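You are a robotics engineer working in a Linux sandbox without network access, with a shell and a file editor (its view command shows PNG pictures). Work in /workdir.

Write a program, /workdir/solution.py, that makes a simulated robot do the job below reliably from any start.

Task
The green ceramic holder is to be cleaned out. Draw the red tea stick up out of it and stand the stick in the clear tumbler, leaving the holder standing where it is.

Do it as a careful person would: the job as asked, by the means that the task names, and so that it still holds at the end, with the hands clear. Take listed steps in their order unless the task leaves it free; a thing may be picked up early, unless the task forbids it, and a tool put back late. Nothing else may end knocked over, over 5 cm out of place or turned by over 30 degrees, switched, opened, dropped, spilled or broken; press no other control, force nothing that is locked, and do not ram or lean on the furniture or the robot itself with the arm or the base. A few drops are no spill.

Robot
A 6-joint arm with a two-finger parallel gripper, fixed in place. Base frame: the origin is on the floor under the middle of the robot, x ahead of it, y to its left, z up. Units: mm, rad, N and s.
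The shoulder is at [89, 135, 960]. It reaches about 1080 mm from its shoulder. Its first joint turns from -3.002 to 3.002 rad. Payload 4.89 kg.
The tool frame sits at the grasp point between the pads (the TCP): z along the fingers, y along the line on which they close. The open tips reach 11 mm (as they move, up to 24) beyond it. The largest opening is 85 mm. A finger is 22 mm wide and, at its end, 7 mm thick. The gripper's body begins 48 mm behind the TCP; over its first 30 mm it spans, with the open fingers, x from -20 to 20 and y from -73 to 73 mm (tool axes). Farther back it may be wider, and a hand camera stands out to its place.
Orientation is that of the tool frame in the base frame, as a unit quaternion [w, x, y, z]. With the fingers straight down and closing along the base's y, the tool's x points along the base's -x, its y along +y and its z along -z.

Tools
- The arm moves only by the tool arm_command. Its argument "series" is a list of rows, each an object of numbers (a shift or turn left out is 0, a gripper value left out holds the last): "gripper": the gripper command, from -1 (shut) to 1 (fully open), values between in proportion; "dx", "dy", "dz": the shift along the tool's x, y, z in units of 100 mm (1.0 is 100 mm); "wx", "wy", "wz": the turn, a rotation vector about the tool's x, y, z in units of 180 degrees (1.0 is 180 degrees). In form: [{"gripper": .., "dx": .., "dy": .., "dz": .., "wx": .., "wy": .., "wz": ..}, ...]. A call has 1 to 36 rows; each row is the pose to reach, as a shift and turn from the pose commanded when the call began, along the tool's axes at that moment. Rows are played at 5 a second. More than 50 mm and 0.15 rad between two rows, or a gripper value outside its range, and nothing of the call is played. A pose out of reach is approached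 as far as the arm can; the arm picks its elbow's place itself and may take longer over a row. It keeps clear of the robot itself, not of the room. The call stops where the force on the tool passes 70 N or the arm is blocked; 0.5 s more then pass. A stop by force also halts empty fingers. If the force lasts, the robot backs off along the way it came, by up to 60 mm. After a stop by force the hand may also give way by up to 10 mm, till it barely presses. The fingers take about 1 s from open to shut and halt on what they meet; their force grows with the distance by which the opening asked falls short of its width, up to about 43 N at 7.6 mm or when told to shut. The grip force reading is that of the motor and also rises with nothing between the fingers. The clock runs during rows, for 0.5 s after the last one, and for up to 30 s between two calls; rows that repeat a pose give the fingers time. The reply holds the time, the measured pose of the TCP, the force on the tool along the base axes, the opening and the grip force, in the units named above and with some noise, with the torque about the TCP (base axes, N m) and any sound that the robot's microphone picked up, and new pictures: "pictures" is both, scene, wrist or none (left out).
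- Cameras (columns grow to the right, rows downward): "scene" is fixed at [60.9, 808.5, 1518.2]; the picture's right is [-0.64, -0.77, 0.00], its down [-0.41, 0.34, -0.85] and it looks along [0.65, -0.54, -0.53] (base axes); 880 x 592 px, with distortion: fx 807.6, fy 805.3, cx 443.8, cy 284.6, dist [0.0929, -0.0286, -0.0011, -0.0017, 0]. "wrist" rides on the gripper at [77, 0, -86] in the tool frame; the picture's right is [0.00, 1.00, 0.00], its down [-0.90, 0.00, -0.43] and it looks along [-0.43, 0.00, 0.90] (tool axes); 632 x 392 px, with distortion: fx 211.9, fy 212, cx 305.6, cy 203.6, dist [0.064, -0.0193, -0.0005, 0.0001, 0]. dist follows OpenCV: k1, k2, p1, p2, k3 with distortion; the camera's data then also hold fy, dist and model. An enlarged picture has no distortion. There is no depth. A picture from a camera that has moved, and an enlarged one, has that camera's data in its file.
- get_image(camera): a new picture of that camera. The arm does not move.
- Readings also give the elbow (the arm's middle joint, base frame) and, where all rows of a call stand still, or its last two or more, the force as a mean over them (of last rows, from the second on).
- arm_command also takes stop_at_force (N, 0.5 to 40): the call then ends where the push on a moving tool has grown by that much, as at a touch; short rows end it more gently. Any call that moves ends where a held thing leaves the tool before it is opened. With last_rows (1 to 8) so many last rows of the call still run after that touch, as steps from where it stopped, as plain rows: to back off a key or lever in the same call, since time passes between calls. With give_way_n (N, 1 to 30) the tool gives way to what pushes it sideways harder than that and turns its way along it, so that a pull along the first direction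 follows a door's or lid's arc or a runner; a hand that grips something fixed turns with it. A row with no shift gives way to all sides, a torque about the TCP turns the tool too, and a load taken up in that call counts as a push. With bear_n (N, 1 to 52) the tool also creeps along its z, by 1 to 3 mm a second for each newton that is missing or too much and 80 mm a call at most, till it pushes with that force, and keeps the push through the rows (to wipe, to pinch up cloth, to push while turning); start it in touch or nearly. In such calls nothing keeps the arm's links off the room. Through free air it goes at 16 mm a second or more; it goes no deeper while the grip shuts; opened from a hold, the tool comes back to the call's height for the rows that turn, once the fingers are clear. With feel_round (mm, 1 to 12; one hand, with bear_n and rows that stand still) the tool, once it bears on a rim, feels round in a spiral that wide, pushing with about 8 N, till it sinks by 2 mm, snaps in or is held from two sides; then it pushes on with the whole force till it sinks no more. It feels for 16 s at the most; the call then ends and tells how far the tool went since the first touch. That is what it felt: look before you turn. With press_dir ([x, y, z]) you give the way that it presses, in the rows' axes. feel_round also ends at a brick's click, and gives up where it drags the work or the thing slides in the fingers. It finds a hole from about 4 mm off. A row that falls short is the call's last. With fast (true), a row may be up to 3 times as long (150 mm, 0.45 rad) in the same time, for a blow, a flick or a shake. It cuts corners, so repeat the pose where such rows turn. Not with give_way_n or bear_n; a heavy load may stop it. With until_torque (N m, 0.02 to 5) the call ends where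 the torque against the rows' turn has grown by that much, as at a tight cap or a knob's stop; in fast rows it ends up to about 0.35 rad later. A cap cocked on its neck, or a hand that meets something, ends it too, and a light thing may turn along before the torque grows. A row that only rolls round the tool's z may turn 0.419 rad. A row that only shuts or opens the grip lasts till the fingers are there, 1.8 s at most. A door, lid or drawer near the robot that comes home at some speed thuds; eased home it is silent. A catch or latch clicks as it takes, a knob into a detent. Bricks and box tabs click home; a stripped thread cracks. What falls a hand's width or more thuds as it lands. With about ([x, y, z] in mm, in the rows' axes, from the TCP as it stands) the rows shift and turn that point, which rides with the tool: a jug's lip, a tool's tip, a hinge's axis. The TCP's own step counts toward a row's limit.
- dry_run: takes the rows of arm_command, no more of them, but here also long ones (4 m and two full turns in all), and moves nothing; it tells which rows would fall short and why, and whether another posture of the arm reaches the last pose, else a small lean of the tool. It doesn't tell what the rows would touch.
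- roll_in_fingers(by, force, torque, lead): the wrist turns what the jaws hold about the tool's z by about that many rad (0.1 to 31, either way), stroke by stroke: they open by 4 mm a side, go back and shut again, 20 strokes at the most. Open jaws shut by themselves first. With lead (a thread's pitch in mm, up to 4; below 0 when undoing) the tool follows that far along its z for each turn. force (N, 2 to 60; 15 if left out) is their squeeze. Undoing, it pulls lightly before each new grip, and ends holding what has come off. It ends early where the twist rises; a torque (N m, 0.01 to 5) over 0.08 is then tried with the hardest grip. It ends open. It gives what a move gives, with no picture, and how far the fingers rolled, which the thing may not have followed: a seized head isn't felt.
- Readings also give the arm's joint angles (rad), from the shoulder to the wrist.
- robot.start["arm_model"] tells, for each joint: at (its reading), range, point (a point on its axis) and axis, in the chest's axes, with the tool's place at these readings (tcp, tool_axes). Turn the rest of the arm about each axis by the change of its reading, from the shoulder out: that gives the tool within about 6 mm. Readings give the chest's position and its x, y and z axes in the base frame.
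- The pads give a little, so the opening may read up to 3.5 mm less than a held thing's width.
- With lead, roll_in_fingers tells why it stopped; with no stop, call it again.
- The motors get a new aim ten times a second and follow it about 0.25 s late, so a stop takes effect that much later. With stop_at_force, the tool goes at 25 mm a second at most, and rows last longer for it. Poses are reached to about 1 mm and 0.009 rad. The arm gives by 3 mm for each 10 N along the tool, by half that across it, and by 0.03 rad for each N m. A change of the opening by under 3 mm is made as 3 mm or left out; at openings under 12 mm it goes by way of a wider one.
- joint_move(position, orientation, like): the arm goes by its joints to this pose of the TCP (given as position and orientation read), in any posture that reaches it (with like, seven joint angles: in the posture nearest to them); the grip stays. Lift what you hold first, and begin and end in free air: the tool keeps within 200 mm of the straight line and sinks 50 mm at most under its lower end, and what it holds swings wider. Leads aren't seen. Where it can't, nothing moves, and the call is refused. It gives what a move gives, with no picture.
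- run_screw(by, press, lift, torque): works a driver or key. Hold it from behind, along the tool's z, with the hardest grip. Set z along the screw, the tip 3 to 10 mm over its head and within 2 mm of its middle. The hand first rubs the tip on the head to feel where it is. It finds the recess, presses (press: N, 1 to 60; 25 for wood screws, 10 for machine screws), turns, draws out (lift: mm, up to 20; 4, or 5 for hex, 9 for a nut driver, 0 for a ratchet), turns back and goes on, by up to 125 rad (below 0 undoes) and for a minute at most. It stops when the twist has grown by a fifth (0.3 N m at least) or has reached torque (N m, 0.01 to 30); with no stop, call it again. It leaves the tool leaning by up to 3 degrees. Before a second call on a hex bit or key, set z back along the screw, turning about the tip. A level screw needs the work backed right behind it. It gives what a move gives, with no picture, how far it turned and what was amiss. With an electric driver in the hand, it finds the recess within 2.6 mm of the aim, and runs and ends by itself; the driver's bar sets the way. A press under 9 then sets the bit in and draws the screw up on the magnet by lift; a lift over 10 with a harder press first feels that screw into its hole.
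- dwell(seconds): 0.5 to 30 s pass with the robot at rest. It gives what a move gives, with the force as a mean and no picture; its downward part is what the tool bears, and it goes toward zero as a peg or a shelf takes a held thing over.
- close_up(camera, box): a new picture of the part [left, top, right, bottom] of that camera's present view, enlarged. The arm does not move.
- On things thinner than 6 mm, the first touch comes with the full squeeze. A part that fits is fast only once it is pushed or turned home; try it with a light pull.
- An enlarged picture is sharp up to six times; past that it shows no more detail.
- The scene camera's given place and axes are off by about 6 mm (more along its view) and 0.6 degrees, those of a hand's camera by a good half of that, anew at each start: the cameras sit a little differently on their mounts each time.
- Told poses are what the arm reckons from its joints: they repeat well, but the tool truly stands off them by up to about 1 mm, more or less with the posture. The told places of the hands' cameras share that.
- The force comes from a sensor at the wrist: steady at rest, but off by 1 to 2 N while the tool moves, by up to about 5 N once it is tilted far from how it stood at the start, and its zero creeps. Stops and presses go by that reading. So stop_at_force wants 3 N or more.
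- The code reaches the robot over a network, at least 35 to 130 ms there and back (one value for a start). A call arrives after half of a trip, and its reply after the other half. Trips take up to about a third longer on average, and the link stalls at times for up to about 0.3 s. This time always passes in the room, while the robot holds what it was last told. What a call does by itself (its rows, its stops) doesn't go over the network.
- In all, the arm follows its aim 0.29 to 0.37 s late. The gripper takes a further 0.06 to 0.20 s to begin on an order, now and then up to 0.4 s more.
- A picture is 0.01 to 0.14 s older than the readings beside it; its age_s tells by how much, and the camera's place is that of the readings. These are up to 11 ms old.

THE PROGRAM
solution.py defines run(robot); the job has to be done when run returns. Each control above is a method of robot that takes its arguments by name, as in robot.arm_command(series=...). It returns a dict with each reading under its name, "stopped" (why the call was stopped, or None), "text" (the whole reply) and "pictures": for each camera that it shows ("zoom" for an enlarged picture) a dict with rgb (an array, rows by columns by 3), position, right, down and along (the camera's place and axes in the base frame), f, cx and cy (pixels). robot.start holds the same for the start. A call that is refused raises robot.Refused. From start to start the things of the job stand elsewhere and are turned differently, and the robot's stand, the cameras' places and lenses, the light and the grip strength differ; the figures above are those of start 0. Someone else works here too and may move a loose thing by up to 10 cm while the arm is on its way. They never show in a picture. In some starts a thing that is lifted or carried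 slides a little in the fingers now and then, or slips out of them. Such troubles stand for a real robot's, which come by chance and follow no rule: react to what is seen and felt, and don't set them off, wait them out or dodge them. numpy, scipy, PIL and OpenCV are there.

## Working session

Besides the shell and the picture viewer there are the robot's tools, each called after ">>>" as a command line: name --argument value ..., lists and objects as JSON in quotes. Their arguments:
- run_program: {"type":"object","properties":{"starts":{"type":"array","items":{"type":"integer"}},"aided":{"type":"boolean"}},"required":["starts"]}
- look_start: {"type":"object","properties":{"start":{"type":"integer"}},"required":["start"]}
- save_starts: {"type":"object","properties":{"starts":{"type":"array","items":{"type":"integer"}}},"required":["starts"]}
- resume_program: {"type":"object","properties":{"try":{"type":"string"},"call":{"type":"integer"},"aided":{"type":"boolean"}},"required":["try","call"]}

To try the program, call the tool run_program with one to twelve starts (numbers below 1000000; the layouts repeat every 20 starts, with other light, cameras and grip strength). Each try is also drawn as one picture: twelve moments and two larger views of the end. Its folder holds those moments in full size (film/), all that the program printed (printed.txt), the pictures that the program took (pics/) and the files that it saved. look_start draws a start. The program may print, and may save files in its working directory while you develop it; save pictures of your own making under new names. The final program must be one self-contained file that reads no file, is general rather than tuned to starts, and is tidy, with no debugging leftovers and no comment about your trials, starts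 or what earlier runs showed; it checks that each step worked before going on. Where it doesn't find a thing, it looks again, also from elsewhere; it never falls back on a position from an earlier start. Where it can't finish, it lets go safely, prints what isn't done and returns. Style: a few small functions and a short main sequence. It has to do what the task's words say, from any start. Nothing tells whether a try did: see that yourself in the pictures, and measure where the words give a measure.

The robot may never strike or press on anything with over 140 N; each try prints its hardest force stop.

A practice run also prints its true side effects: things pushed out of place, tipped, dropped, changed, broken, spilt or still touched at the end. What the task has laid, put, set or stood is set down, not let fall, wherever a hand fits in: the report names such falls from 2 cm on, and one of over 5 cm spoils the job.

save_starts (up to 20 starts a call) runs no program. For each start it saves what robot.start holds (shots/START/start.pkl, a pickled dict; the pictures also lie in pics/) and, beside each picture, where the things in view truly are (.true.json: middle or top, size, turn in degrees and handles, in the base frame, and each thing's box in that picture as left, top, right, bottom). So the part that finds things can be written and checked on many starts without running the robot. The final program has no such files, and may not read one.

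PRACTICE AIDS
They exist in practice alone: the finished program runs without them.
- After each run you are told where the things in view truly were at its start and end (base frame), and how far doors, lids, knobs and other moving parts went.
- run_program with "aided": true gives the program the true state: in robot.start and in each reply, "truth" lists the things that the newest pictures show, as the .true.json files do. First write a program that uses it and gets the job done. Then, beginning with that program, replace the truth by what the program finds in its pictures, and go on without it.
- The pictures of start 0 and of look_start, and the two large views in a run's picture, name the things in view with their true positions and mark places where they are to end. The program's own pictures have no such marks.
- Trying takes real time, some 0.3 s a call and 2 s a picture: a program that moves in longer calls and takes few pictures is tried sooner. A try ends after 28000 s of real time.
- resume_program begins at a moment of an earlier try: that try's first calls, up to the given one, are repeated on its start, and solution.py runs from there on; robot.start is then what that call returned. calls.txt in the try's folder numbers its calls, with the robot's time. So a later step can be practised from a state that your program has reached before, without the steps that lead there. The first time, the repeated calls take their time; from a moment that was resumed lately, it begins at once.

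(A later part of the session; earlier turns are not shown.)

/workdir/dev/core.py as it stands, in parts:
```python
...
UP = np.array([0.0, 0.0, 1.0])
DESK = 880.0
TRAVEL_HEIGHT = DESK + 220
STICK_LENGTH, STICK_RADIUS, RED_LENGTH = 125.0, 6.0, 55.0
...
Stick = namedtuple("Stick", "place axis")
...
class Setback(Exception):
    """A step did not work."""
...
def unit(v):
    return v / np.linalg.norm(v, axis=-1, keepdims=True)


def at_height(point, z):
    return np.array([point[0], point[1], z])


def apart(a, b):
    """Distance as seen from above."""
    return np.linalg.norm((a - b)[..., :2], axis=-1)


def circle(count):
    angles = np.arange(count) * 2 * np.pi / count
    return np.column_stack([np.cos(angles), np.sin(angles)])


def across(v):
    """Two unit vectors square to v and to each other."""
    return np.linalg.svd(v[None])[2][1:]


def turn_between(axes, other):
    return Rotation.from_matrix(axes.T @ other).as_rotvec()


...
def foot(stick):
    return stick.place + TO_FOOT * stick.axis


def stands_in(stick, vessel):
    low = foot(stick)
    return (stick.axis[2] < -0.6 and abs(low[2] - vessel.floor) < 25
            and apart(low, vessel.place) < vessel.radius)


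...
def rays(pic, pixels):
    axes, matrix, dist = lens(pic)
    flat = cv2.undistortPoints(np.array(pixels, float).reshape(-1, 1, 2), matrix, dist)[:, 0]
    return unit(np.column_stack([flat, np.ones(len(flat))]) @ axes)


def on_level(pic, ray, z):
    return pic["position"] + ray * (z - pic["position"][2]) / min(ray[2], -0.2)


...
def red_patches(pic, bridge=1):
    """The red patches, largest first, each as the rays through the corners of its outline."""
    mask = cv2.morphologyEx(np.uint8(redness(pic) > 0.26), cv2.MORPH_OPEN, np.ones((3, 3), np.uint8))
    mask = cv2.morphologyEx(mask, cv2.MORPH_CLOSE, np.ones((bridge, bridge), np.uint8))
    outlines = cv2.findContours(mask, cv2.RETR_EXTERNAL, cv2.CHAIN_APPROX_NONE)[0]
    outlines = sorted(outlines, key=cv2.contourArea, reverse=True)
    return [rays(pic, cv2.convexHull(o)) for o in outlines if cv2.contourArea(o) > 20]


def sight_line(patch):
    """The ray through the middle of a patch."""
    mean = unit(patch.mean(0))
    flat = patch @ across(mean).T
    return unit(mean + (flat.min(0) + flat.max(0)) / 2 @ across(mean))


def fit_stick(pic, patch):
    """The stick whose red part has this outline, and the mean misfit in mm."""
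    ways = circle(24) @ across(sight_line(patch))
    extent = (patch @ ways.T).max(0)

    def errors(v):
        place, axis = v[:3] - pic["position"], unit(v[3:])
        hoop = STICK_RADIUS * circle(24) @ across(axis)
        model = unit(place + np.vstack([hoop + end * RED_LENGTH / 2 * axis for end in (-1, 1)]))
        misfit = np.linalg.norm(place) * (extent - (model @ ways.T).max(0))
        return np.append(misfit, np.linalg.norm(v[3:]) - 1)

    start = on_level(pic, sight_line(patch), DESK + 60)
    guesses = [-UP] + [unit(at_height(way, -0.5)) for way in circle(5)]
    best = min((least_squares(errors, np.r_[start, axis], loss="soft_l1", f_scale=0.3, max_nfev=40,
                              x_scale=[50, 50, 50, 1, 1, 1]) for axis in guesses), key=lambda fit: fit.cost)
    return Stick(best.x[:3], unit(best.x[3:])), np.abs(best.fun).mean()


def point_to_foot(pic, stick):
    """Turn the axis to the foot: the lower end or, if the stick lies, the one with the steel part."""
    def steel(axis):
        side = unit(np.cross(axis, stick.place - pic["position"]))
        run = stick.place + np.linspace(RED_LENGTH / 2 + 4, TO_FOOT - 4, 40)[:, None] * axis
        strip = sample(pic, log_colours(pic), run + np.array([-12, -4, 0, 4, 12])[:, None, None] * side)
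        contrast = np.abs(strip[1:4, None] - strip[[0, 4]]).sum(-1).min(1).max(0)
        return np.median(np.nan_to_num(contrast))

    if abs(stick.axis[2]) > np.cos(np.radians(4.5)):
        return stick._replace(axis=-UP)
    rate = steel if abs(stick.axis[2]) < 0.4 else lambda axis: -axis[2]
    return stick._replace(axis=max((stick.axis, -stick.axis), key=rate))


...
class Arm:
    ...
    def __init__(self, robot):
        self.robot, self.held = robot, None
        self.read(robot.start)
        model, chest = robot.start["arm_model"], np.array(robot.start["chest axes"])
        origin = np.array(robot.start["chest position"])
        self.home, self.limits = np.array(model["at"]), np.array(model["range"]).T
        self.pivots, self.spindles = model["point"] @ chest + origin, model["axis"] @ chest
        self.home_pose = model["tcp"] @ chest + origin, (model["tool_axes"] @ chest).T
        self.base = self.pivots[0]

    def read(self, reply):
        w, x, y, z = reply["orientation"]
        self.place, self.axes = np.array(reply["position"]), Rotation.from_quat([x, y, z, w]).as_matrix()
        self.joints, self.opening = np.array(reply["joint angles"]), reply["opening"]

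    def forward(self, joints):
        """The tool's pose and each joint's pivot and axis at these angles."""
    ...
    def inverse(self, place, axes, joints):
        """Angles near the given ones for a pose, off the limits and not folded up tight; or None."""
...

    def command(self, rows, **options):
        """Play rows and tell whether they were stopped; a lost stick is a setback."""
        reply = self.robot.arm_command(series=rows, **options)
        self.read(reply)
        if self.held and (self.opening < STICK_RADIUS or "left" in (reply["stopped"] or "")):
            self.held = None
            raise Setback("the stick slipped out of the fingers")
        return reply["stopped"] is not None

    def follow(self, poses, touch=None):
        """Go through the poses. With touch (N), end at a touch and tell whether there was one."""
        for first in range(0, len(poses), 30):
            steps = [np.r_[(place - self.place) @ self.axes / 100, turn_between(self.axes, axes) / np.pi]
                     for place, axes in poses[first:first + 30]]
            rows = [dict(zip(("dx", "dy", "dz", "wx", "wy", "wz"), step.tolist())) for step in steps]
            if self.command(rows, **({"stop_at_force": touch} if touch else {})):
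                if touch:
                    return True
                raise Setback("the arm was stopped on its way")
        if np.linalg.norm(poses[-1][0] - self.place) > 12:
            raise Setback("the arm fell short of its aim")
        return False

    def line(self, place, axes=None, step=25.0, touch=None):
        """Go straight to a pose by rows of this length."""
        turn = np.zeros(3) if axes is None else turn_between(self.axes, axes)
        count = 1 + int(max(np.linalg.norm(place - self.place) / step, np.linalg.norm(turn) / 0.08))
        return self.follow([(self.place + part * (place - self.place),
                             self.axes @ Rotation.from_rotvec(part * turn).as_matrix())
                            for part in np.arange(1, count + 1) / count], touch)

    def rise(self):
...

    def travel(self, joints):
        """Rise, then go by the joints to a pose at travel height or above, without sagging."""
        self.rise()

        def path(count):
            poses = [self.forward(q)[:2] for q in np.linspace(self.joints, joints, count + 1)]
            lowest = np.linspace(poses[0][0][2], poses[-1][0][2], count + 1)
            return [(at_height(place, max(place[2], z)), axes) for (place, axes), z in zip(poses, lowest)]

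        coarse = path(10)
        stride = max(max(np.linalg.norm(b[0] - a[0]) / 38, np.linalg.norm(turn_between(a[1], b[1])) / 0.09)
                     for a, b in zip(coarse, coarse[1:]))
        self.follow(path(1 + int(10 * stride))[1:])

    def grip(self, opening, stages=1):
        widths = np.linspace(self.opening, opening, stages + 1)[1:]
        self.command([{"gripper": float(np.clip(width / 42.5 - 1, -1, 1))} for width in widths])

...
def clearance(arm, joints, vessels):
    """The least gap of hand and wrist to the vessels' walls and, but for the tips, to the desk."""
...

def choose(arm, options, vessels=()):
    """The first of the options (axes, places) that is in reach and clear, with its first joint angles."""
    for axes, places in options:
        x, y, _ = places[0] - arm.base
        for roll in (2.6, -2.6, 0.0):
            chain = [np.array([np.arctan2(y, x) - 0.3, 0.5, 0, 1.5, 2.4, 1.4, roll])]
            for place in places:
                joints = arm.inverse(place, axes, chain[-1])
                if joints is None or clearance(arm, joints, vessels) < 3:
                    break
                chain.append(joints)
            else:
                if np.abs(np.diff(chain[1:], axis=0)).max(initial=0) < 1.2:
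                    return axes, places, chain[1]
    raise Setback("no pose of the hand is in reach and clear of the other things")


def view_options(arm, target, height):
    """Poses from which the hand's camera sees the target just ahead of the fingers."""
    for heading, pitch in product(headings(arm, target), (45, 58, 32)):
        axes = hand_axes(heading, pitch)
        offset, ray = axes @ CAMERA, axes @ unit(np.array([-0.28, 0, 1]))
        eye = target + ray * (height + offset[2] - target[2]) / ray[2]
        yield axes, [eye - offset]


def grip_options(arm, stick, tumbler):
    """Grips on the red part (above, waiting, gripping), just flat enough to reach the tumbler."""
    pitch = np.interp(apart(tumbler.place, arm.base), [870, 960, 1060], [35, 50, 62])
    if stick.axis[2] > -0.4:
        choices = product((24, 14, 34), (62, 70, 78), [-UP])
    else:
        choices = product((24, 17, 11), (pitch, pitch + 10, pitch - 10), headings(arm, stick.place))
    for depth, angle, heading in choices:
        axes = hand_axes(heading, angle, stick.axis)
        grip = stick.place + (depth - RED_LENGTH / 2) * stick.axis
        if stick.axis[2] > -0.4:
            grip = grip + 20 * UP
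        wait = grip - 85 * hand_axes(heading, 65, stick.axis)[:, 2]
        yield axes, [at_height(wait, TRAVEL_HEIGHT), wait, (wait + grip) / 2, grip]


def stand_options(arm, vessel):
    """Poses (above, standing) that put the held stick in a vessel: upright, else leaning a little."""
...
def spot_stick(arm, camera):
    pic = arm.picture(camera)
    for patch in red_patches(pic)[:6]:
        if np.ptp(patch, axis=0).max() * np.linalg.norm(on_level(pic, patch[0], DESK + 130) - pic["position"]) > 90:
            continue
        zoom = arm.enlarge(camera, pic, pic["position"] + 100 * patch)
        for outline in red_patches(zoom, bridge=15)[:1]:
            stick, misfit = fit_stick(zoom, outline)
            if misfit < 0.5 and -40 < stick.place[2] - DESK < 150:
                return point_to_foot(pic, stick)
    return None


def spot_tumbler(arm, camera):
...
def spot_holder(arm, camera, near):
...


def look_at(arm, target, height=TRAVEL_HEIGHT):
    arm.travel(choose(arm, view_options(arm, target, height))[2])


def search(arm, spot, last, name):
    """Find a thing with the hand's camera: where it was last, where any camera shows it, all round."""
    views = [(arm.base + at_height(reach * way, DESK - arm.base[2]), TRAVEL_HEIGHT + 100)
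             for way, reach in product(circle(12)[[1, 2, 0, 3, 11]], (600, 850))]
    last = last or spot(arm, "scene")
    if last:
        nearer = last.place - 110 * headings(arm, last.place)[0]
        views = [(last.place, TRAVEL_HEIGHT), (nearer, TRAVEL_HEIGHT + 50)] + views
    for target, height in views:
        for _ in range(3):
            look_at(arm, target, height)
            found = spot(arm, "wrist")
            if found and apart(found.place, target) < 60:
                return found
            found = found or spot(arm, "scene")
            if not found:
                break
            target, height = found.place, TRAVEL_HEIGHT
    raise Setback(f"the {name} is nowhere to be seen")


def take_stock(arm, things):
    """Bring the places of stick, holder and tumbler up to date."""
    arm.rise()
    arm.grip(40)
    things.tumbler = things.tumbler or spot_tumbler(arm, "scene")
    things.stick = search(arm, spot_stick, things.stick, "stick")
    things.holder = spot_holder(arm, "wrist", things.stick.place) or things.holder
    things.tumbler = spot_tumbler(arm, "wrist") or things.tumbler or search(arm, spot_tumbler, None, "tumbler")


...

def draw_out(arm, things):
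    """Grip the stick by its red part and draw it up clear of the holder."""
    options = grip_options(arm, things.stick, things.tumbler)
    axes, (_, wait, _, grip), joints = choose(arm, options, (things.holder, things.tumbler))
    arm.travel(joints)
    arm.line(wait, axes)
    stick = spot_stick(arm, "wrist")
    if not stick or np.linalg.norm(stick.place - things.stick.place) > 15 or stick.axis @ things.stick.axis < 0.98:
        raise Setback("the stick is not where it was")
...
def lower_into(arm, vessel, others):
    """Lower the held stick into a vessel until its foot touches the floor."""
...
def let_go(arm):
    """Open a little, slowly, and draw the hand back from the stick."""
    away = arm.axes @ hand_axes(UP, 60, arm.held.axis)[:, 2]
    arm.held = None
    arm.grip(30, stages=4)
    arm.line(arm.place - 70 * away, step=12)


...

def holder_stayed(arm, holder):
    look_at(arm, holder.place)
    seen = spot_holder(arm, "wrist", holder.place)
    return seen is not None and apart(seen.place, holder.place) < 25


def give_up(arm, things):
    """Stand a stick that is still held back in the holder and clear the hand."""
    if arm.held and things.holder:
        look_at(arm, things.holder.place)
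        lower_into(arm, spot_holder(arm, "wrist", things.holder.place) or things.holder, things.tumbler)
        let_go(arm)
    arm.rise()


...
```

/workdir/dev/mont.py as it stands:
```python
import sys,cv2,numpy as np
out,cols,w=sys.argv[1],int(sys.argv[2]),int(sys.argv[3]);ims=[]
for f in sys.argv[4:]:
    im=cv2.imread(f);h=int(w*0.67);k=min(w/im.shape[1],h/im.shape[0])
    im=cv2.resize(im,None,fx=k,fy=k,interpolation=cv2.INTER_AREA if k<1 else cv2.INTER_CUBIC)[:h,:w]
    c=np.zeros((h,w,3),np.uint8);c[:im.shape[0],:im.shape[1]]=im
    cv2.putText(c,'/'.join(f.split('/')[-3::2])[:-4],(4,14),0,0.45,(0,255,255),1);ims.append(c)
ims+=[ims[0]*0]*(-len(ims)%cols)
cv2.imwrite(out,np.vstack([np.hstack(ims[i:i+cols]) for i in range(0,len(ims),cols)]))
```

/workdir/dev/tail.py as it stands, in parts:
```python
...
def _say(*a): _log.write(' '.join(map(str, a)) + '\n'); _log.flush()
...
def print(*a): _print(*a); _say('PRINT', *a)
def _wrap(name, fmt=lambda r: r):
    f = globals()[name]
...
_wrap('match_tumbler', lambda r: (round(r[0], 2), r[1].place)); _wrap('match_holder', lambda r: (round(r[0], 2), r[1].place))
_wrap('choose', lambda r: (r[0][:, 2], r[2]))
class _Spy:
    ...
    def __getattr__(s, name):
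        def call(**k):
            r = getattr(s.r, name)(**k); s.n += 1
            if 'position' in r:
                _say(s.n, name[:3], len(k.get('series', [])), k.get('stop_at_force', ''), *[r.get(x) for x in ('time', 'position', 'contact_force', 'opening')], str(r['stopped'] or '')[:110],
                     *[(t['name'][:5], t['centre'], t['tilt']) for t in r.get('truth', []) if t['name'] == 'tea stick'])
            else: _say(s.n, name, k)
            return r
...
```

>>> run_program --starts '[9,22,33,10,12,15]' --aided true

```text
start 9: the program ran to its end; ended at 35 s after 38 calls; force stops 0; side effects: tea stick is still touched; picture: runs/005_start9/film.png
truly, at the start (base frame, mm): tea stick middle [157.0, 442.0, 946.0], turned 157.0 degrees; tumbler middle [608.0, 667.0, 924.0], turned 8.0 degrees; tea stick holder middle [170.0, 437.0, 915.0], turned 157.0 degrees
truly, at the end (base frame, mm): tea stick middle [157.0, 442.0, 1021.0], turned 158.0 degrees; tumbler middle [608.0, 667.0, 924.0], turned 8.0 degrees; tea stick holder middle [170.0, 437.0, 915.0], turned 157.0 degrees; mug middle [95.0, 770.0, 928.0], turned -75.0 degrees; mug middle [225.0, 770.0, 928.0], turned -110.0 degrees
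Setback: the stick is not where it was.
Setback: the arm fell short of its aim.
Setback: the arm fell short of its aim.
Setback: the arm fell short of its aim.
Setback: the arm fell short of its aim.
Setback: the arm fell short of its aim.
Setback: the arm fell short of its aim.
Not done: the stick was not seen standing in the tumbler.
Could not finish off: the arm fell short of its aim.

start 22: the program ran to its end; ended at 148 s after 92 calls; force stops 0; side effects: none; picture: runs/005_start22/film.png
truly, at the start (base frame, mm): tea stick middle [630.0, 191.0, 946.0], turned -16.0 degrees; tumbler middle [1117.0, -28.0, 924.0], turned 78.0 degrees; tea stick holder middle [617.0, 195.0, 915.0], turned -16.0 degrees
truly, at the end (base frame, mm): tea stick middle [608.0, 186.0, 938.0], turned -32.0 degrees; tumbler middle [1117.0, -28.0, 924.0], turned 78.0 degrees; tea stick holder middle [617.0, 195.0, 915.0], turned -16.0 degrees; mug middle [739.0, 350.0, 928.0], turned -155.0 degrees; mug middle [647.0, 442.0, 928.0], turned -120.0 degrees; teaspoon middle [752.0, 455.0, 891.0], turned -45.0 degrees; tea tray middle [760.0, 463.0, 889.0], turned -135.0 degrees; teaspoon middle [774.0, 477.0, 891.0], turned -45.0 degrees
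truly, parts that move: kettle switch turns from 0 (shut) to 14 (open) degrees: 0 at the start, 0 to 0 on the way, 0 at the end; spray bottle trigger turns from 0 (shut) to 20 (open) degrees: -0 at the start, -0 to -0 on the way, -0 at the end
Setback: the tumbler is not round the stick.
Setback: the tumbler is not round the stick.
Setback: the tumbler is not round the stick.
Setback: the tumbler is not round the stick.
Setback: the tumbler is not round the stick.
Setback: the tumbler is not round the stick.
Setback: the tumbler is not round the stick.
Not done: the stick was not seen standing in the tumbler.

start 33: the program ran to its end; ended at 63 s after 48 calls; force stops 0; side effects: none; picture: runs/005_start33/film.png
truly, at the start (base frame, mm): tea stick middle [339.0, 547.0, 946.0], turned 55.0 degrees; tumbler middle [731.0, 778.0, 924.0], turned 173.0 degrees; tea stick holder middle [331.0, 536.0, 915.0], turned 55.0 degrees
truly, at the end (base frame, mm): tea stick middle [734.0, 780.0, 954.0], turned 35.0 degrees; tumbler middle [731.0, 778.0, 924.0], turned 173.0 degrees; tea stick holder middle [331.0, 536.0, 915.0], turned 55.0 degrees; mug middle [225.0, 770.0, 928.0], turned -110.0 degrees
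Setback: the tumbler is not round the stick.
The stick stands in the tumbler.

start 10: the program ran to its end; ended at 50 s after 39 calls; force stops 0; side effects: none; picture: runs/005_start10/film.png
truly, at the start (base frame, mm): tea stick middle [589.0, 414.0, 946.0], turned -119.0 degrees; tumbler middle [702.0, 645.0, 924.0], turned -21.0 degrees; tea stick holder middle [596.0, 426.0, 915.0], turned -119.0 degrees
truly, at the end (base frame, mm): tea stick middle [701.0, 645.0, 954.0], turned -111.0 degrees; tumbler middle [702.0, 645.0, 924.0], turned -21.0 degrees; tea stick holder middle [596.0, 426.0, 915.0], turned -119.0 degrees
truly, parts that move: top drawer slides from 0 (shut) to 370 (open) mm: 0 at the start, 0 to 0 on the way, 0 at the end
The stick stands in the tumbler.

start 12: the program ran to its end; ended at 48 s after 39 calls; force stops 0; side effects: none; picture: runs/005_start12/film.png
truly, at the start (base frame, mm): tea stick middle [285.0, 527.0, 946.0], turned 42.0 degrees; tumbler middle [755.0, 626.0, 924.0], turned 64.0 degrees; tea stick holder middle [274.0, 518.0, 915.0], turned 42.0 degrees
truly, at the end (base frame, mm): tea stick middle [755.0, 622.0, 954.0], turned 4.0 degrees; tumbler middle [755.0, 626.0, 924.0], turned 64.0 degrees; tea stick holder middle [274.0, 518.0, 915.0], turned 42.0 degrees; mug middle [325.0, 770.0, 928.0], turned -110.0 degrees
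truly, parts that move: kettle switch turns from 0 (shut) to 14 (open) degrees: 0 at the start, 0 to 0 on the way, 0 at the end
The stick stands in the tumbler.

start 15: the program ran to its end; ended at 48 s after 39 calls; force stops 0; side effects: none; picture: runs/005_start15/film.png
truly, at the start (base frame, mm): tea stick middle [661.0, 571.0, 946.0], turned 99.0 degrees; tumbler middle [627.0, 454.0, 924.0], turned -160.0 degrees; tea stick holder middle [663.0, 557.0, 915.0], turned 99.0 degrees; mug middle [325.0, 670.0, 928.0], turned -110.0 degrees
truly, at the end (base frame, mm): tea stick middle [626.0, 454.0, 954.0], turned 94.0 degrees; tumbler middle [627.0, 454.0, 924.0], turned -160.0 degrees; tea stick holder middle [663.0, 557.0, 915.0], turned 99.0 degrees; night light middle [740.0, 717.0, 901.0], turned 96.0 degrees; mug middle [325.0, 670.0, 928.0], turned -110.0 degrees; sponge middle [610.0, 810.0, 895.0]; coaster middle [485.0, 810.0, 883.0], turned -75.0 degrees
The stick stands in the tumbler.
```

```bash
cd /workdir; grep -v -E 'get_image|close_up' runs/005_start9/log.txt | cut -c1-200 | head -42; echo; grep -E 'match_t|fit_s' runs/005_start22/log.txt | head -12;  grep -v -E 'get_image|close_up' runs/005_start22/log.txt | tail -12 | cut -c1-220; grep -h fit_stick runs/005_start{33,10,12,15}/log.txt
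```

```text
1 arm 1  1.6 [438.0, 202.6, 1239.9] [-0.1, 0.0, 0.0] 40.0  ('tea s', [157.0, 442.0, 946.0], 0)
   match_tumbler (0.97, array([611.53, 657.79, 968.  ]))
   match_tumbler (0.97, array([611.53, 657.79, 968.  ]))
   fit_stick (array([ 340.87,  770.27, 1496.2 ]), array([ 0.36, -0.53, -0.77]), 0.45)
   fit_stick (array([152.74, 439.31, 994.22]), array([ 0., -0., -1.]), 0.04)
   point_to_foot [-0. -0. -1.]
   choose (array([-0.39,  0.59, -0.71]), array([ 0.23, -0.48,  0.  ,  2.14,  1.33,  0.84,  1.1 ]))
7 arm 15  6.7 [216.9, 340.4, 1099.7] [0.1, 1.3, 3.3] 40.0  ('tea s', [157.0, 442.0, 946.0], 0)
   fit_stick (array([158.81, 438.36, 986.38]), array([-0.,  0., -1.]), 0.04)
   point_to_foot [-0. -0. -1.]
   match_holder (0.83, array([170.81, 433.36, 950.  ]))
   match_tumbler (0.13, array([-54.41, 229.38, 968.  ]))
   match_tumbler (0.24, array([-54.41, 229.38, 968.  ]))
   choose (array([-0.31,  0.48, -0.82]), array([ 0.46, -0.45,  0.  ,  2.11,  1.6 ,  0.96,  1.45]))
13 arm 3  8.8 [200.3, 373.5, 1100.2] [0.7, 1.3, 1.8] 40.0  ('tea s', [157.0, 442.0, 946.0], 0)
14 arm 3  10.1 [199.4, 373.2, 1025.6] [-0.2, 0.9, 2.6] 40.0  ('tea s', [157.0, 442.0, 946.0], 0)
   fit_stick (array([ 190.6,  384.9, 1140.3]), array([-0.5 ,  0.08, -0.86]), 0.0)
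PRINT Setback: the stick is not where it was.
17 arm 3  11.8 [199.8, 372.9, 1099.9] [-0.2, 1.1, 2.3] 40.0  ('tea s', [157.0, 442.0, 946.0], 0)
18 arm 1  12.7 [199.8, 372.8, 1100.0] [-0.2, 1.0, 2.4] 40.0  ('tea s', [157.0, 442.0, 946.0], 0)
   choose (array([-0.38,  0.6 , -0.71]), array([ 0.21, -0.48,  0.  ,  2.13,  1.32,  0.85,  1.09]))
19 arm 3  14.2 [224.3, 335.2, 1100.3] [-0.3, 1.6, 2.6] 40.0  ('tea s', [157.0, 442.0, 946.0], 0)
   fit_stick (array([158.9 , 437.82, 987.37]), array([-0.,  0., -1.]), 0.05)
   point_to_foot [-0. -0. -1.]
   match_holder (0.84, array([170.9 , 432.82, 950.  ]))
   match_tumbler (0.12, array([ 76.96, 283.92, 968.  ]))
   match_tumbler (0.23, array([ 76.96, 283.92, 968.  ]))
   choose (array([-0.31,  0.48, -0.82]), array([ 0.46, -0.45,  0.  ,  2.12,  1.59,  0.96,  1.44]))
25 arm 3  16.4 [199.8, 372.6, 1100.1] [-0.3, 0.9, 2.1] 40.0  ('tea s', [157.0, 442.0, 946.0], 0)
26 arm 3  17.8 [200.5, 372.9, 1025.8] [-0.2, 1.1, 2.6] 40.0  ('tea s', [157.0, 442.0, 946.0], 0)
   fit_stick (array([157.83, 439.67, 986.67]), array([-0.,  0., -1.]), 0.04)
   point_to_foot [-0. -0. -1.]
29 arm 18 6 22.4 [158.4, 439.8, 990.8] [-0.5, 1.0, 2.1] 40.0  ('tea s', [157.0, 442.0, 946.0], 0)
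30 arm 1  24.0 [158.4, 439.8, 990.8] [0.0, 1.4, 2.3] 12.4  ('tea s', [157.0, 442.0, 947.0], 0)
31 arm 16 8 28.0 [158.1, 439.0, 1065.0] [-0.3, 0.8, 2.1] 12.4  ('tea s', [157.0, 442.0, 1021.0], 0)
32 arm 2  28.9 [158.1, 439.0, 1064.9] [-0.1, 0.7, 2.2] 12.4  ('tea s', [157.0, 442.0, 1021.0], 0)
PRINT Setback: the arm fell short of its aim.
   choose (array([ 0.33,  0.62, -0.71]), array([0.52, 0.28, 0.  , 1.72, 2.7 , 1.18, 2.72]))
33 arm 2  29.9 [158.1, 439.0, 1064.9] [0.2, 0.8, 2.1] 12.4  ('tea s', [157.0, 442.0, 1021.0], 0)
PRINT Setback: the arm fell short of its aim.
   choose (array([ 0.33,  0.62, -0.71]), array([0.52, 0.28, 0.  , 1.72, 2.7 , 1.18, 2.72]))
34 arm 2  30.9 [158.1, 439.0, 1064.9] [-0.1, 0.7, 1.9] 12.4  ('tea s', [157.0, 442.0, 1021.0], 0)

   match_tumbler (1.0, array([1129.97,  -36.75,  968.  ]))
   match_tumbler (0.99, array([1130.97,  -36.75,  968.  ]))
   fit_stick (array([646.08, 174.58, 994.95]), array([ 0.01, -0.  , -1.  ]), 0.04)
   fit_stick (array([626.68, 193.38, 986.79]), array([-0.01,  0.01, -1.  ]), 0.05)
   match_tumbler (0.05, array([442.19,  98.91, 968.  ]))
   match_tumbler (0.06, array([442.19,  97.91, 968.  ]))
   fit_stick (array([623.22, 189.64, 990.71]), array([ 0.02,  0.03, -1.  ]), 0.06)
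   match_tumbler (0.96, array([1117.47,  -23.7 ,  968.  ]))
   match_tumbler (1.0, array([1116.47,  -23.7 ,  968.  ]))
   match_tumbler (0.0, array([1116.47,  -25.7 ,  968.  ]))
   match_tumbler (0.95, array([1116.75,  -22.65,  968.  ]))
   match_tumbler (1.0, array([1116.75,  -23.65,  968.  ]))
PRINT Not done: the stick was not seen standing in the tumbler.
   choose (array([ 0.52,  0.47, -0.71]), array([-0.47, -0.44,  0.  ,  2.29,  2.19,  0.85,  2.07]))
84 arm 23  133.1 [507.0, 104.3, 1097.9] [0.6, 2.5, -1.8] 12.0  ('tea s', [502.0, 99.0, 1044.0], 9)
   match_holder (0.9, array([611.68, 197.38, 950.  ]))
   choose (array([ 0.65,  0.59, -0.47]), array([-0.21,  0.  ,  0.  ,  2.25,  3.08,  0.77,  2.56]))
86 arm 5  135.3 [611.0, 197.1, 1099.6] [-0.9, 2.5, -3.1] 12.0  ('tea s', [618.0, 203.0, 1046.0], 8)
87 arm 1  136.3 [612.7, 197.5, 1100.8] [-1.1, 2.5, -3.0] 12.0  ('tea s', [620.0, 203.0, 1047.0], 8)
88 arm 20 6 141.1 [611.4, 197.5, 1004.6] [-0.1, 2.9, -2.9] 12.0  ('tea s', [618.0, 203.0, 950.0], 8)
89 arm 30 4 143.0 [611.4, 197.3, 1001.0] [-0.5, 2.5, -1.5] 12.0 stopped in row 7: the force on the tool changed by as much as was asked; the commanded pose now lies on the ro ('tea s', [618.0, 203.0, 947.0], 8)
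90 arm 4  145.0 [611.3, 197.3, 1001.0] [-0.4, 2.5, -2.3] 30.4  ('tea s', [608.0, 186.0, 938.0], 36)
91 arm 6  147.0 [566.4, 156.3, 1036.0] [-0.7, 2.9, -3.6] 30.4  ('tea s', [608.0, 186.0, 938.0], 36)
92 arm 3  148.4 [565.9, 155.9, 1100.1] [-0.2, 2.6, -3.4] 30.4  ('tea s', [608.0, 186.0, 938.0], 36)
   fit_stick (array([319.12, 543.18, 974.34]), array([ 0.04,  0.01, -1.  ]), 0.04)
   fit_stick (array([340.35, 545.07, 987.63]), array([-0.01,  0.  , -1.  ]), 0.04)
   fit_stick (array([340.65, 543.5 , 987.44]), array([-0.01,  0.01, -1.  ]), 0.05)
   fit_stick (array([733.85, 777.55, 995.45]), array([-0.01,  0.  , -1.  ]), 0.08)
   fit_stick (array([585.5 , 415.12, 972.14]), array([ 0.,  0., -1.]), 0.05)
   fit_stick (array([587.1 , 409.23, 984.36]), array([ 0.01,  0.02, -1.  ]), 0.09)
   fit_stick (array([588.45, 410.46, 981.15]), array([ 0.01,  0.01, -1.  ]), 0.08)
   fit_stick (array([700.67, 642.13, 988.61]), array([ 0.  ,  0.01, -1.  ]), 0.1)
   fit_stick (array([273.08, 526.97, 967.56]), array([ 0.03,  0.01, -1.  ]), 0.05)
   fit_stick (array([286.63, 525.95, 978.49]), array([ 0.  ,  0.01, -1.  ]), 0.04)
   fit_stick (array([286.75, 526.58, 977.79]), array([ 0.  ,  0.01, -1.  ]), 0.04)
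   fit_stick (array([757.82, 620.41, 985.35]), array([ 0.  , -0.01, -1.  ]), 0.08)
   fit_stick (array([658.96, 570.32, 993.42]), array([-0.01,  0.01, -1.  ]), 0.04)
   fit_stick (array([657.95, 568.28, 981.93]), array([-0.  ,  0.01, -1.  ]), 0.05)
   fit_stick (array([658.42, 568.54, 981.45]), array([ 0.  ,  0.01, -1.  ]), 0.04)
   fit_stick (array([621.91, 450.95, 992.27]), array([ 0.01,  0.01, -1.  ]), 0.11)
```

```bash
cd /workdir; ls runs/005_start9/pics | tr '\n' ' ' | sed 's/[0-9a-z_]*.json//g'; grep -v -E 'get_image|close_up|match|choose|fit_s|point_to' runs/005_start22/log.txt | sed -n 5,40p | cut -c1-60,140-| head -0;  grep -E ' arm ' runs/005_start22/log.txt | sed -E "s/^([0-9]+) .*\('tea s', (.*)\)/\1:\2/" | sed -E 's/\[[^]]*\], //' | tr '\n' ' '; python3 dev/mont.py /tmp/m.png 3 500 runs/005_start9/pics/{015_wrist,016_zoom,028_zoom}.png $(grep -B1 'match_tumbler (0.0,' runs/005_start22/log.txt | head -1 | awk '{printf "runs/005_start22/pics/%03d_wrist.png",$1}') runs/005_start22/film/$(ls runs/005_start22/film | sed -n 5p) runs/005_start9/film/$(ls runs/005_start9/film | sed -n 12p); ls runs/005_start9/film
```

```text
 000_scene.png  000_wrist.png  002_scene.png  003_zoom.png  004_scene.png  005_zoom.png  006_zoom.png  008_wrist.png  009_zoom.png  010_wrist.png  011_wrist.png  012_zoom.png  016_wrist.png  017_zoom.png  022_wrist.png  023_zoom.png  024_wrist.png  025_wrist.png  026_zoom.png  029_wrist.png  030_zoom.png 1:0 6:0 7:0 13:0 14:0 17:0 18:0 19:0 20:0 21:17 24:0 25:0 26:0 27:0 29:0 30:17 33:0 34:0 35:0 36:0 38:0 39:17 42:0 43:0 44:1 45:0 47:0 48:16 51:1 52:1 53:2 54:1 56:1 57:15 60:2 61:2 62:2 63:2 65:2 66:14 69:4 70:4 71:4 72:4 74:3 75:13 78:7 79:7 80:7 81:7 83:7 84:9 86:8 87:8 88:8 89:8 90:36 91:36 92:36 00_0s.png
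01_2s.png
02_2s.png
03_3s.png
04_9s.png
05_14s.png
06_14s.png
07_22s.png
08_28s.png
09_34s.png
10_34s.png
11_35s.png[ WARN:0@0.009] global loadsave.cpp:275 findDecoder imread_('runs/005_start9/pics/015_wrist.png'): can't open/read file: check file path/integrity
Traceback (most recent call last):
  File "/workdir/dev/mont.py", line 4, in <module>
    im=cv2.imread(f);h=int(w*0.67);k=min(w/im.shape[1],h/im.shape[0])
                                           ^^^^^^^^
AttributeError: 'NoneType' object has no attribute 'shape'
```

```bash
cd /workdir; sed -n 12,17p runs/005_start9/calls.txt; rm /tmp/m.png; ls runs/005_start22/pics | grep png | sed -n 14,26p | tr '\n' ' '; python3 dev/mont.py /tmp/m.png 3 500 runs/005_start9/pics/{016_wrist,017_zoom,030_zoom}.png $(ls runs/005_start22/pics/*wrist.png | sed -n 7p) $(ls runs/005_start22/pics/*wrist.png | tail -2 | head -1) runs/005_start9/film/11_35s.png
```

```text
12 7.3 s close_up
13 8.8 s arm_command
14 10.1 s arm_command
15 10.2 s get_image
16 10.3 s close_up
17 11.8 s arm_command
026_wrist.png 027_zoom.png 033_wrist.png 037_wrist.png 038_zoom.png 044_wrist.png 048_wrist.png 049_zoom.png 055_wrist.png 059_wrist.png 060_zoom.png 066_wrist.png 070_wrist.png 
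```

View /tmp/m.png

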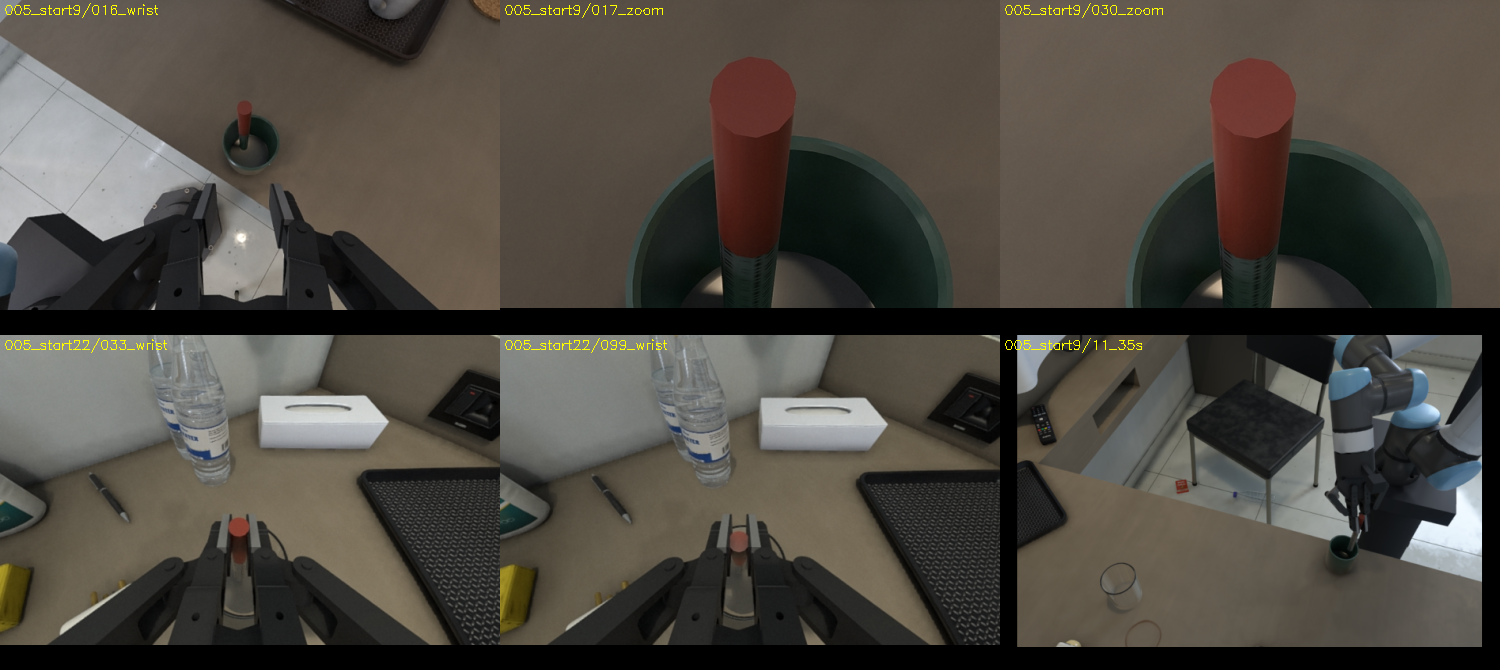

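```bash
cd /workdir; cat > solution.py <<'E'
import numpy as np
from scipy.spatial.transform import Rotation
def run(robot):
    s=robot.start;print(s['text'])
    w,x,y,z=s['orientation'];R=Rotation.from_quat([x,y,z,w]).as_matrix()
    d=R.T@[0,0,.35];rows=[dict(dx=d[0]*k,dy=d[1]*k,dz=d[2]*k) for k in(.5,1)]
    r=robot.dry_run(series=rows);print(r)
    r=robot.arm_command(series=rows);print(r['text'])
E
```

```text
(no output)
```

>>> resume_program --try "runs/005_start9" --call 31 --aided true

```text
start 9: the program ran to its end; ended at 29 s after 2 calls; force stops 0; side effects: tea stick is still touched; picture: runs/006_start9/film.png
truly, at the start (base frame, mm): tea stick middle [157.0, 442.0, 946.0], turned 157.0 degrees; tumbler middle [608.0, 667.0, 924.0], turned 8.0 degrees; tea stick holder middle [170.0, 437.0, 915.0], turned 157.0 degrees
truly, at the end (base frame, mm): tea stick middle [157.0, 442.0, 1021.0], turned 158.0 degrees; tumbler middle [608.0, 667.0, 924.0], turned 8.0 degrees; tea stick holder middle [170.0, 437.0, 915.0], turned 157.0 degrees; mug middle [95.0, 770.0, 928.0], turned -75.0 degrees; mug middle [225.0, 770.0, 928.0], turned -110.0 degrees
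time: 28.0
position: [158.2, 439.2, 1065.2]
orientation: [-0.265, 0.459, 0.835, 0.146]
contact_force: [-0.3, 0.8, 2.1]
moment: [-0.2, -0.11, 0.02]
opening: 12.4
grasp_force: 38.8
joint angles: [0.702, -0.328, 0.0, 2.18, 1.948, 0.963, 1.737]
elbow: [-48.9, -83.2, 1362.0]
joints allow a turn about the tool's z of: [1.222, -4.712]
chest position: [0.1, -0.2, 959.9]
chest axes: [[1.0, 0.0, 0.0], [0.0, 1.0, 0.0], [0.0, 0.0, 1.0]]
{'stopped': None, 'text': "would fall short: row 1, 2 (row 1: the arm would meet the robot's body; short by 18.0 mm and 0.0 rad; no clear posture reaches the last pose from here; it does with the tool turned by [-0.122, 0.175, 0.157] rad about the base axes)", 'would fall short': "row 1, 2 (row 1: the arm would meet the robot's body; short by 18.0 mm and 0.0 rad; no clear posture reaches the last pose from here; it does with the tool turned by [-0.122, 0.175, 0.157] rad about the base axes)", 'truth': [{'name': 'tea stick', 'centre': [157.0, 442.0, 1021.0], 'size': [12.0, 12.0, 125.0], 'yaw': 158.0, 'tilt': 0, 'foot_top_z': [959.0, 1084.0]}, {'name': 'tumbler', 'centre': [608.0, 667.0, 924.0], 'size': [72.0, 70.0, 88.0], 'yaw': 8.0, 'tilt': 0, 'foot_top_z': [880.0, 968.0]}, {'name': 'tea stick holder', 'centre': [170.0, 437.0, 915.0], 'size': [66.0, 66.0, 70.0], 'yaw': 157.0, 'tilt': 0, 'foot_top_z': [880.0, 950.0]}], 'pictures': {}}
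time: 29.0
position: [158.2, 439.2, 1065.1]
orientation: [-0.265, 0.459, 0.835, 0.146]
contact_force: [0.1, 0.8, 2.2]
moment: [-0.21, -0.08, 0.05]
opening: 12.4
grasp_force: 39.1
joint angles: [0.702, -0.326, 0.0, 2.18, 1.948, 0.963, 1.737]
elbow: [-48.9, -83.2, 1362.0]
out of reach, approached as far as the arm can: row 1 (row 1: the arm would meet the robot's body; short by 18.0 mm and 0.0 rad)
joints allow a turn about the tool's z of: [1.222, -4.712]
chest position: [0.1, -0.2, 959.9]
chest axes: [[1.0, 0.0, 0.0], [0.0, 1.0, 0.0], [0.0, 0.0, 1.0]]
```

```bash
cd /workdir; python3 - <<'E'
s=open('dev/core.py').read()
def rep(a,b):
    global s
    assert s.count(a)==1,a
    s=s.replace(a,b)
def block(start,end,new):
    global s
    i=s.index(start);j=s.index(end,i);s=s[:i]+new+s[j:]

rep('''def stands_in(''','''def lies(stick):
    return abs(stick.axis[2]) < 0.4


def settle(stick, holder):
    """Correct the height of a stick that rests on the holder's floor or on the desk."""
    floor = holder.floor if holder and stands_in(stick, holder) else DESK
    error = foot(stick)[2] - floor - STICK_RADIUS * np.linalg.norm(stick.axis[:2])
    return stick._replace(place=stick.place - error * UP) if abs(error) < 15 else stick


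def stands_in(''')
rep('''    return [rays(pic, cv2.convexHull(o)) for o in outlines if cv2.contourArea(o) > 20]
''','''    return [rays(pic, cv2.convexHull(o)) for o in outlines
            if cv2.contourArea(o) > max(20, 0.7 * cv2.contourArea(cv2.convexHull(o)))]
''')
block('def fit_stick','def point_to_foot','''def stick_distance(patch):
    """How far off a patch is if it is as wide as the stick."""
    return 2 * STICK_RADIUS / np.ptp(patch @ (circle(48) @ across(sight_line(patch))).T, axis=0).min()


def fit_stick(pic, patch):
    """The stick whose red part has this outline, and the mean misfit in mm."""
    ways, distance = circle(24) @ across(sight_line(patch)), stick_distance(patch)
    extent = (patch @ ways.T).max(0)

    def errors(v):
        place, axis = distance * v[:3], unit(v[3:])
        hoop = STICK_RADIUS * circle(24) @ across(axis)
        model = unit(place + np.vstack([hoop + end * RED_LENGTH / 2 * axis for end in (-1, 1)]))
        return np.append(distance * (extent - (model @ ways.T).max(0)), np.linalg.norm(v[3:]) - 1)

    guesses = [-UP] + [unit(at_height(way, -0.5)) for way in circle(5)]
    fits = [least_squares(errors, np.r_[sight_line(patch), axis], loss="soft_l1", f_scale=0.3, max_nfev=40)
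            for axis in guesses]
    best = min(fits, key=lambda fit: fit.cost)
    return Stick(pic["position"] + distance * best.x[:3], unit(best.x[3:])), np.abs(best.fun).mean()


''')
rep('''    rate = steel if abs(stick.axis[2]) < 0.4 else lambda axis: -axis[2]
    return stick._replace(axis=max((stick.axis, -stick.axis), key=rate))''','''    axis = unit(at_height(stick.axis, 0)) if abs(stick.axis[2]) < 0.1 else stick.axis
    return stick._replace(axis=max((axis, -axis), key=steel if lies(stick) else lambda way: -way[2]))''')
block('    def follow(','    def line(','''    def rows(self, poses):
        steps = [np.r_[(place - self.place) @ self.axes / 100, turn_between(self.axes, axes) / np.pi]
                 for place, axes in poses]
        return [dict(zip(("dx", "dy", "dz", "wx", "wy", "wz"), step.tolist())) for step in steps]

    def can_follow(self, poses):
        return not self.robot.dry_run(series=self.rows(poses)).get("would fall short", "").startswith("row")

    def follow(self, poses, touch=None):
        """Go through the poses. With touch (N), end at a touch and tell whether there was one."""
        for first in range(0, len(poses), 30):
            if self.command(self.rows(poses[first:first + 30]), **({"stop_at_force": touch} if touch else {})):
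                if touch:
                    return True
                raise Setback("the arm was stopped on its way")
        if np.linalg.norm(poses[-1][0] - self.place) > 12:
            raise Setback("the arm fell short of its aim")
        return False

''')
block('    def travel(','    def grip(','''    def route(self, joints, count):
        """Poses on the way by the joints to these angles, kept from sagging."""
        poses = [self.forward(q)[:2] for q in np.linspace(self.joints, joints, count + 1)]
        lowest = np.linspace(poses[0][0][2], poses[-1][0][2], count + 1)
        return [(at_height(place, max(place[2], z)), axes) for (place, axes), z in zip(poses, lowest)]

    def travel(self, joints):
        coarse = self.route(joints, 10)
        stride = max(max(np.linalg.norm(b[0] - a[0]) / 40, np.linalg.norm(turn_between(a[1], b[1])) / 0.09)
                     for a, b in zip(coarse, coarse[1:]))
        self.follow(self.route(joints, 1 + int(10 * stride))[1:])

''')
block('def choose(','def view_options','''def postures(arm, axes, places, vessels):
    """Joint angles at the first place from which the hand gets to the others, clear of the vessels."""
    x, y, _ = places[0] - arm.base
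    for roll in (2.6, -2.6, 0.0):
        chain = [np.array([np.arctan2(y, x) - 0.3, 0.5, 0, 1.5, 2.4, 1.4, roll])]
        for place in places:
            joints = arm.inverse(place, axes, chain[-1])
            if joints is None or clearance(arm, joints, vessels) < 3:
                break
            chain.append(joints)
        else:
            if np.abs(np.diff(chain[1:], axis=0)).max(initial=0) < 1.2:
                yield chain[1]


def approach(arm, options, vessels=()):
    """Travel to the start of the first option (axes, places) that works, and return it; or None."""
    arm.rise()
    for axes, places in options:
        for joints in postures(arm, axes, places, vessels):
            if arm.can_follow(arm.route(joints, 16)[1:] + [(place, axes) for place in places]):
                arm.travel(joints)
                return axes, places
    return None


''')
rep('''"""Grips on the red part (above, waiting, gripping), just flat enough to reach the tumbler."""''','''"""Grips on the red part (above, waiting, gripping, lifted), just flat enough to reach the tumbler."""''')
rep('''    if stick.axis[2] > -0.4:
        choices''','''    if lies(stick):
        choices''')
rep('''        grip = stick.place + (depth - RED_LENGTH / 2) * stick.axis
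        if stick.axis[2] > -0.4:
            grip = grip + 20 * UP
''','''        grip = stick.place + (depth - RED_LENGTH / 2) * stick.axis + 20 * lies(stick) * UP
''')
rep("wait, (wait + grip) / 2, grip]","wait, grip, at_height(grip, TRAVEL_HEIGHT)]")
block('        if np.ptp(patch, axis=0).max()','        zoom = arm.enlarge','''        to_desk = np.linalg.norm(on_level(pic, sight_line(patch), DESK + 60) - pic["position"])
        if not 0.5 < stick_distance(patch) / to_desk < 1.8:
            continue
''')
rep("    arm.travel(choose(arm, view_options(arm, target, height))[2])","    return approach(arm, view_options(arm, target, height)) is not None")
rep('''            look_at(arm, target, height)
            found = spot''','''            if not look_at(arm, target, height):
                break
            found = spot''')
block('def draw_out(','def holder_stayed','''def close_in(arm, things):
    """Bring the open fingers round the stick's red part; returns the stick as last seen."""
    planned = settle(things.stick, things.holder)
    option = approach(arm, grip_options(arm, planned, things.tumbler), (things.holder, things.tumbler))
    if not option:
        raise Setback("no grip on the stick is in reach and clear")
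    axes, (_, wait, grip, _) = option
    arm.line(wait, axes)
    stick = spot_stick(arm, "wrist")
    if not stick or apart(stick.place, planned.place) > 15 or stick.axis @ planned.axis < 0.995:
        raise Setback("the stick is not where it was")
    stick = settle(stick, things.holder)
    grip = grip + stick.place - planned.place
    if arm.line(grip + 14 * lies(stick) * UP, axes, step=5, touch=6):
        arm.line(wait)
        raise Setback("the hand met something on its way to the stick")
    if lies(stick):
        arm.line(arm.place - 28 * UP, step=1.2, touch=4)
        arm.line(arm.place + 3 * UP)
    return stick


def draw_out(arm, things):
    """Grip the stick and draw it up, clear of the holder."""
    stick = close_in(arm, things)
    arm.grip(0)
    if abs(arm.opening - 2 * STICK_RADIUS) > 3.5:
        arm.grip(30)
        raise Setback("the fingers missed the stick")
    between_pads = arm.axes * [1, 0, 1]
    arm.held = Stick((stick.place - arm.place) @ between_pads, unit(stick.axis @ between_pads))
    if arm.line(arm.place + 75 * (UP if lies(stick) else -stick.axis), step=5, touch=8):
        let_go(arm)
        raise Setback("the stick is caught")
    arm.rise()


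def hold_over(arm, vessel, other):
    """Carry the stick over a vessel; returns the pose in which it will stand there."""
    option = approach(arm, stand_options(arm, vessel), (vessel, other))
    if not option:
        raise Setback("the vessel is out of reach")
    axes, (above, stand) = option
    arm.line(above, axes)
    return stand, axes


def set_down(arm, stand, axes):
    """Lower the stick until its foot is felt on the vessel's floor, then let go."""
    arm.line(stand + 15 * UP, axes, step=5, touch=6)
    touched = arm.line(stand - 8 * UP, axes, step=1.2, touch=4)
    if not touched or arm.place[2] > stand[2] + 40:
        raise Setback("the stick did not come down on the vessel's floor")
    let_go(arm)


def let_go(arm):
    """Open a little, slowly, and lift the hand off the stick."""
    arm.held = None
    arm.grip(30, stages=4)
    arm.line(arm.place + 50 * UP, step=10)


def stand_in_tumbler(arm, things):
    tumbler = things.tumbler = search(arm, spot_tumbler, things.tumbler, "tumbler")
    stand, axes = hold_over(arm, tumbler, things.holder)
    things.tumbler = spot_tumbler(arm, "wrist") or tumbler
    if apart(things.tumbler.place, tumbler.place) > 12:
        raise Setback("the tumbler is not where it was")
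    set_down(arm, stand, axes)


''')
rep('''    look_at(arm, holder.place)
    seen = spot_holder(arm, "wrist", holder.place)
    return seen is not None and apart(seen.place, holder.place) < 25''','''    seen = look_at(arm, holder.place) and spot_holder(arm, "wrist", holder.place)
    return bool(seen) and apart(seen.place, holder.place) < 25''')
rep('''        lower_into(arm, spot_holder(arm, "wrist", things.holder.place) or things.holder, things.tumbler)
        let_go(arm)
''','''        holder = spot_holder(arm, "wrist", things.holder.place) or things.holder
        set_down(arm, *hold_over(arm, holder, things.tumbler))
''')
# after a release or a slip the stick is looked for under the hand
rep('''    arm.rise()
    arm.grip(40)
    things.tumbler = things.tumbler or spot_tumbler(arm, "scene")
    things.stick = search(arm, spot_stick, things.stick, "stick")''','''    arm.rise()
    arm.grip(40)
    things.tumbler = things.tumbler or spot_tumbler(arm, "scene")
    things.stick = search(arm, spot_stick, arm.left_at or things.stick, "stick")
    arm.left_at = None''')
rep("self.robot, self.held = robot, None","self.robot, self.held, self.left_at = robot, None, None")
rep('''            self.held = None
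            raise Setback("the stick slipped''','''            self.part_with_stick()
            raise Setback("the stick slipped''')
rep('''    def command(self''','''    def part_with_stick(self):
        self.held, self.left_at = None, Stick(at_height(self.place, DESK + 70), -UP)

    def command(self''')
rep('''    arm.held = None
    arm.grip(30, stages=4)''','''    arm.part_with_stick()
    arm.grip(30, stages=4)''')
open('dev/core.py','w').write(s)
t=open('dev/tail.py').read()
t=t.replace("_wrap('choose', lambda r: (r[0][:, 2], r[2]))","_wrap('approach', lambda r: r and (r[0][:, 2], r[1][-1]))").replace("else: _say(s.n, name, k)","else: _say(s.n, name, r['text'][:150] if name == 'dry_run' else k)")
open('dev/tail.py','w').write(t)
E
cat dev/core.py dev/tail.py > solution.py; python3 -c "import ast;ast.parse(open('solution.py').read())"
```

```text
(no output)
```

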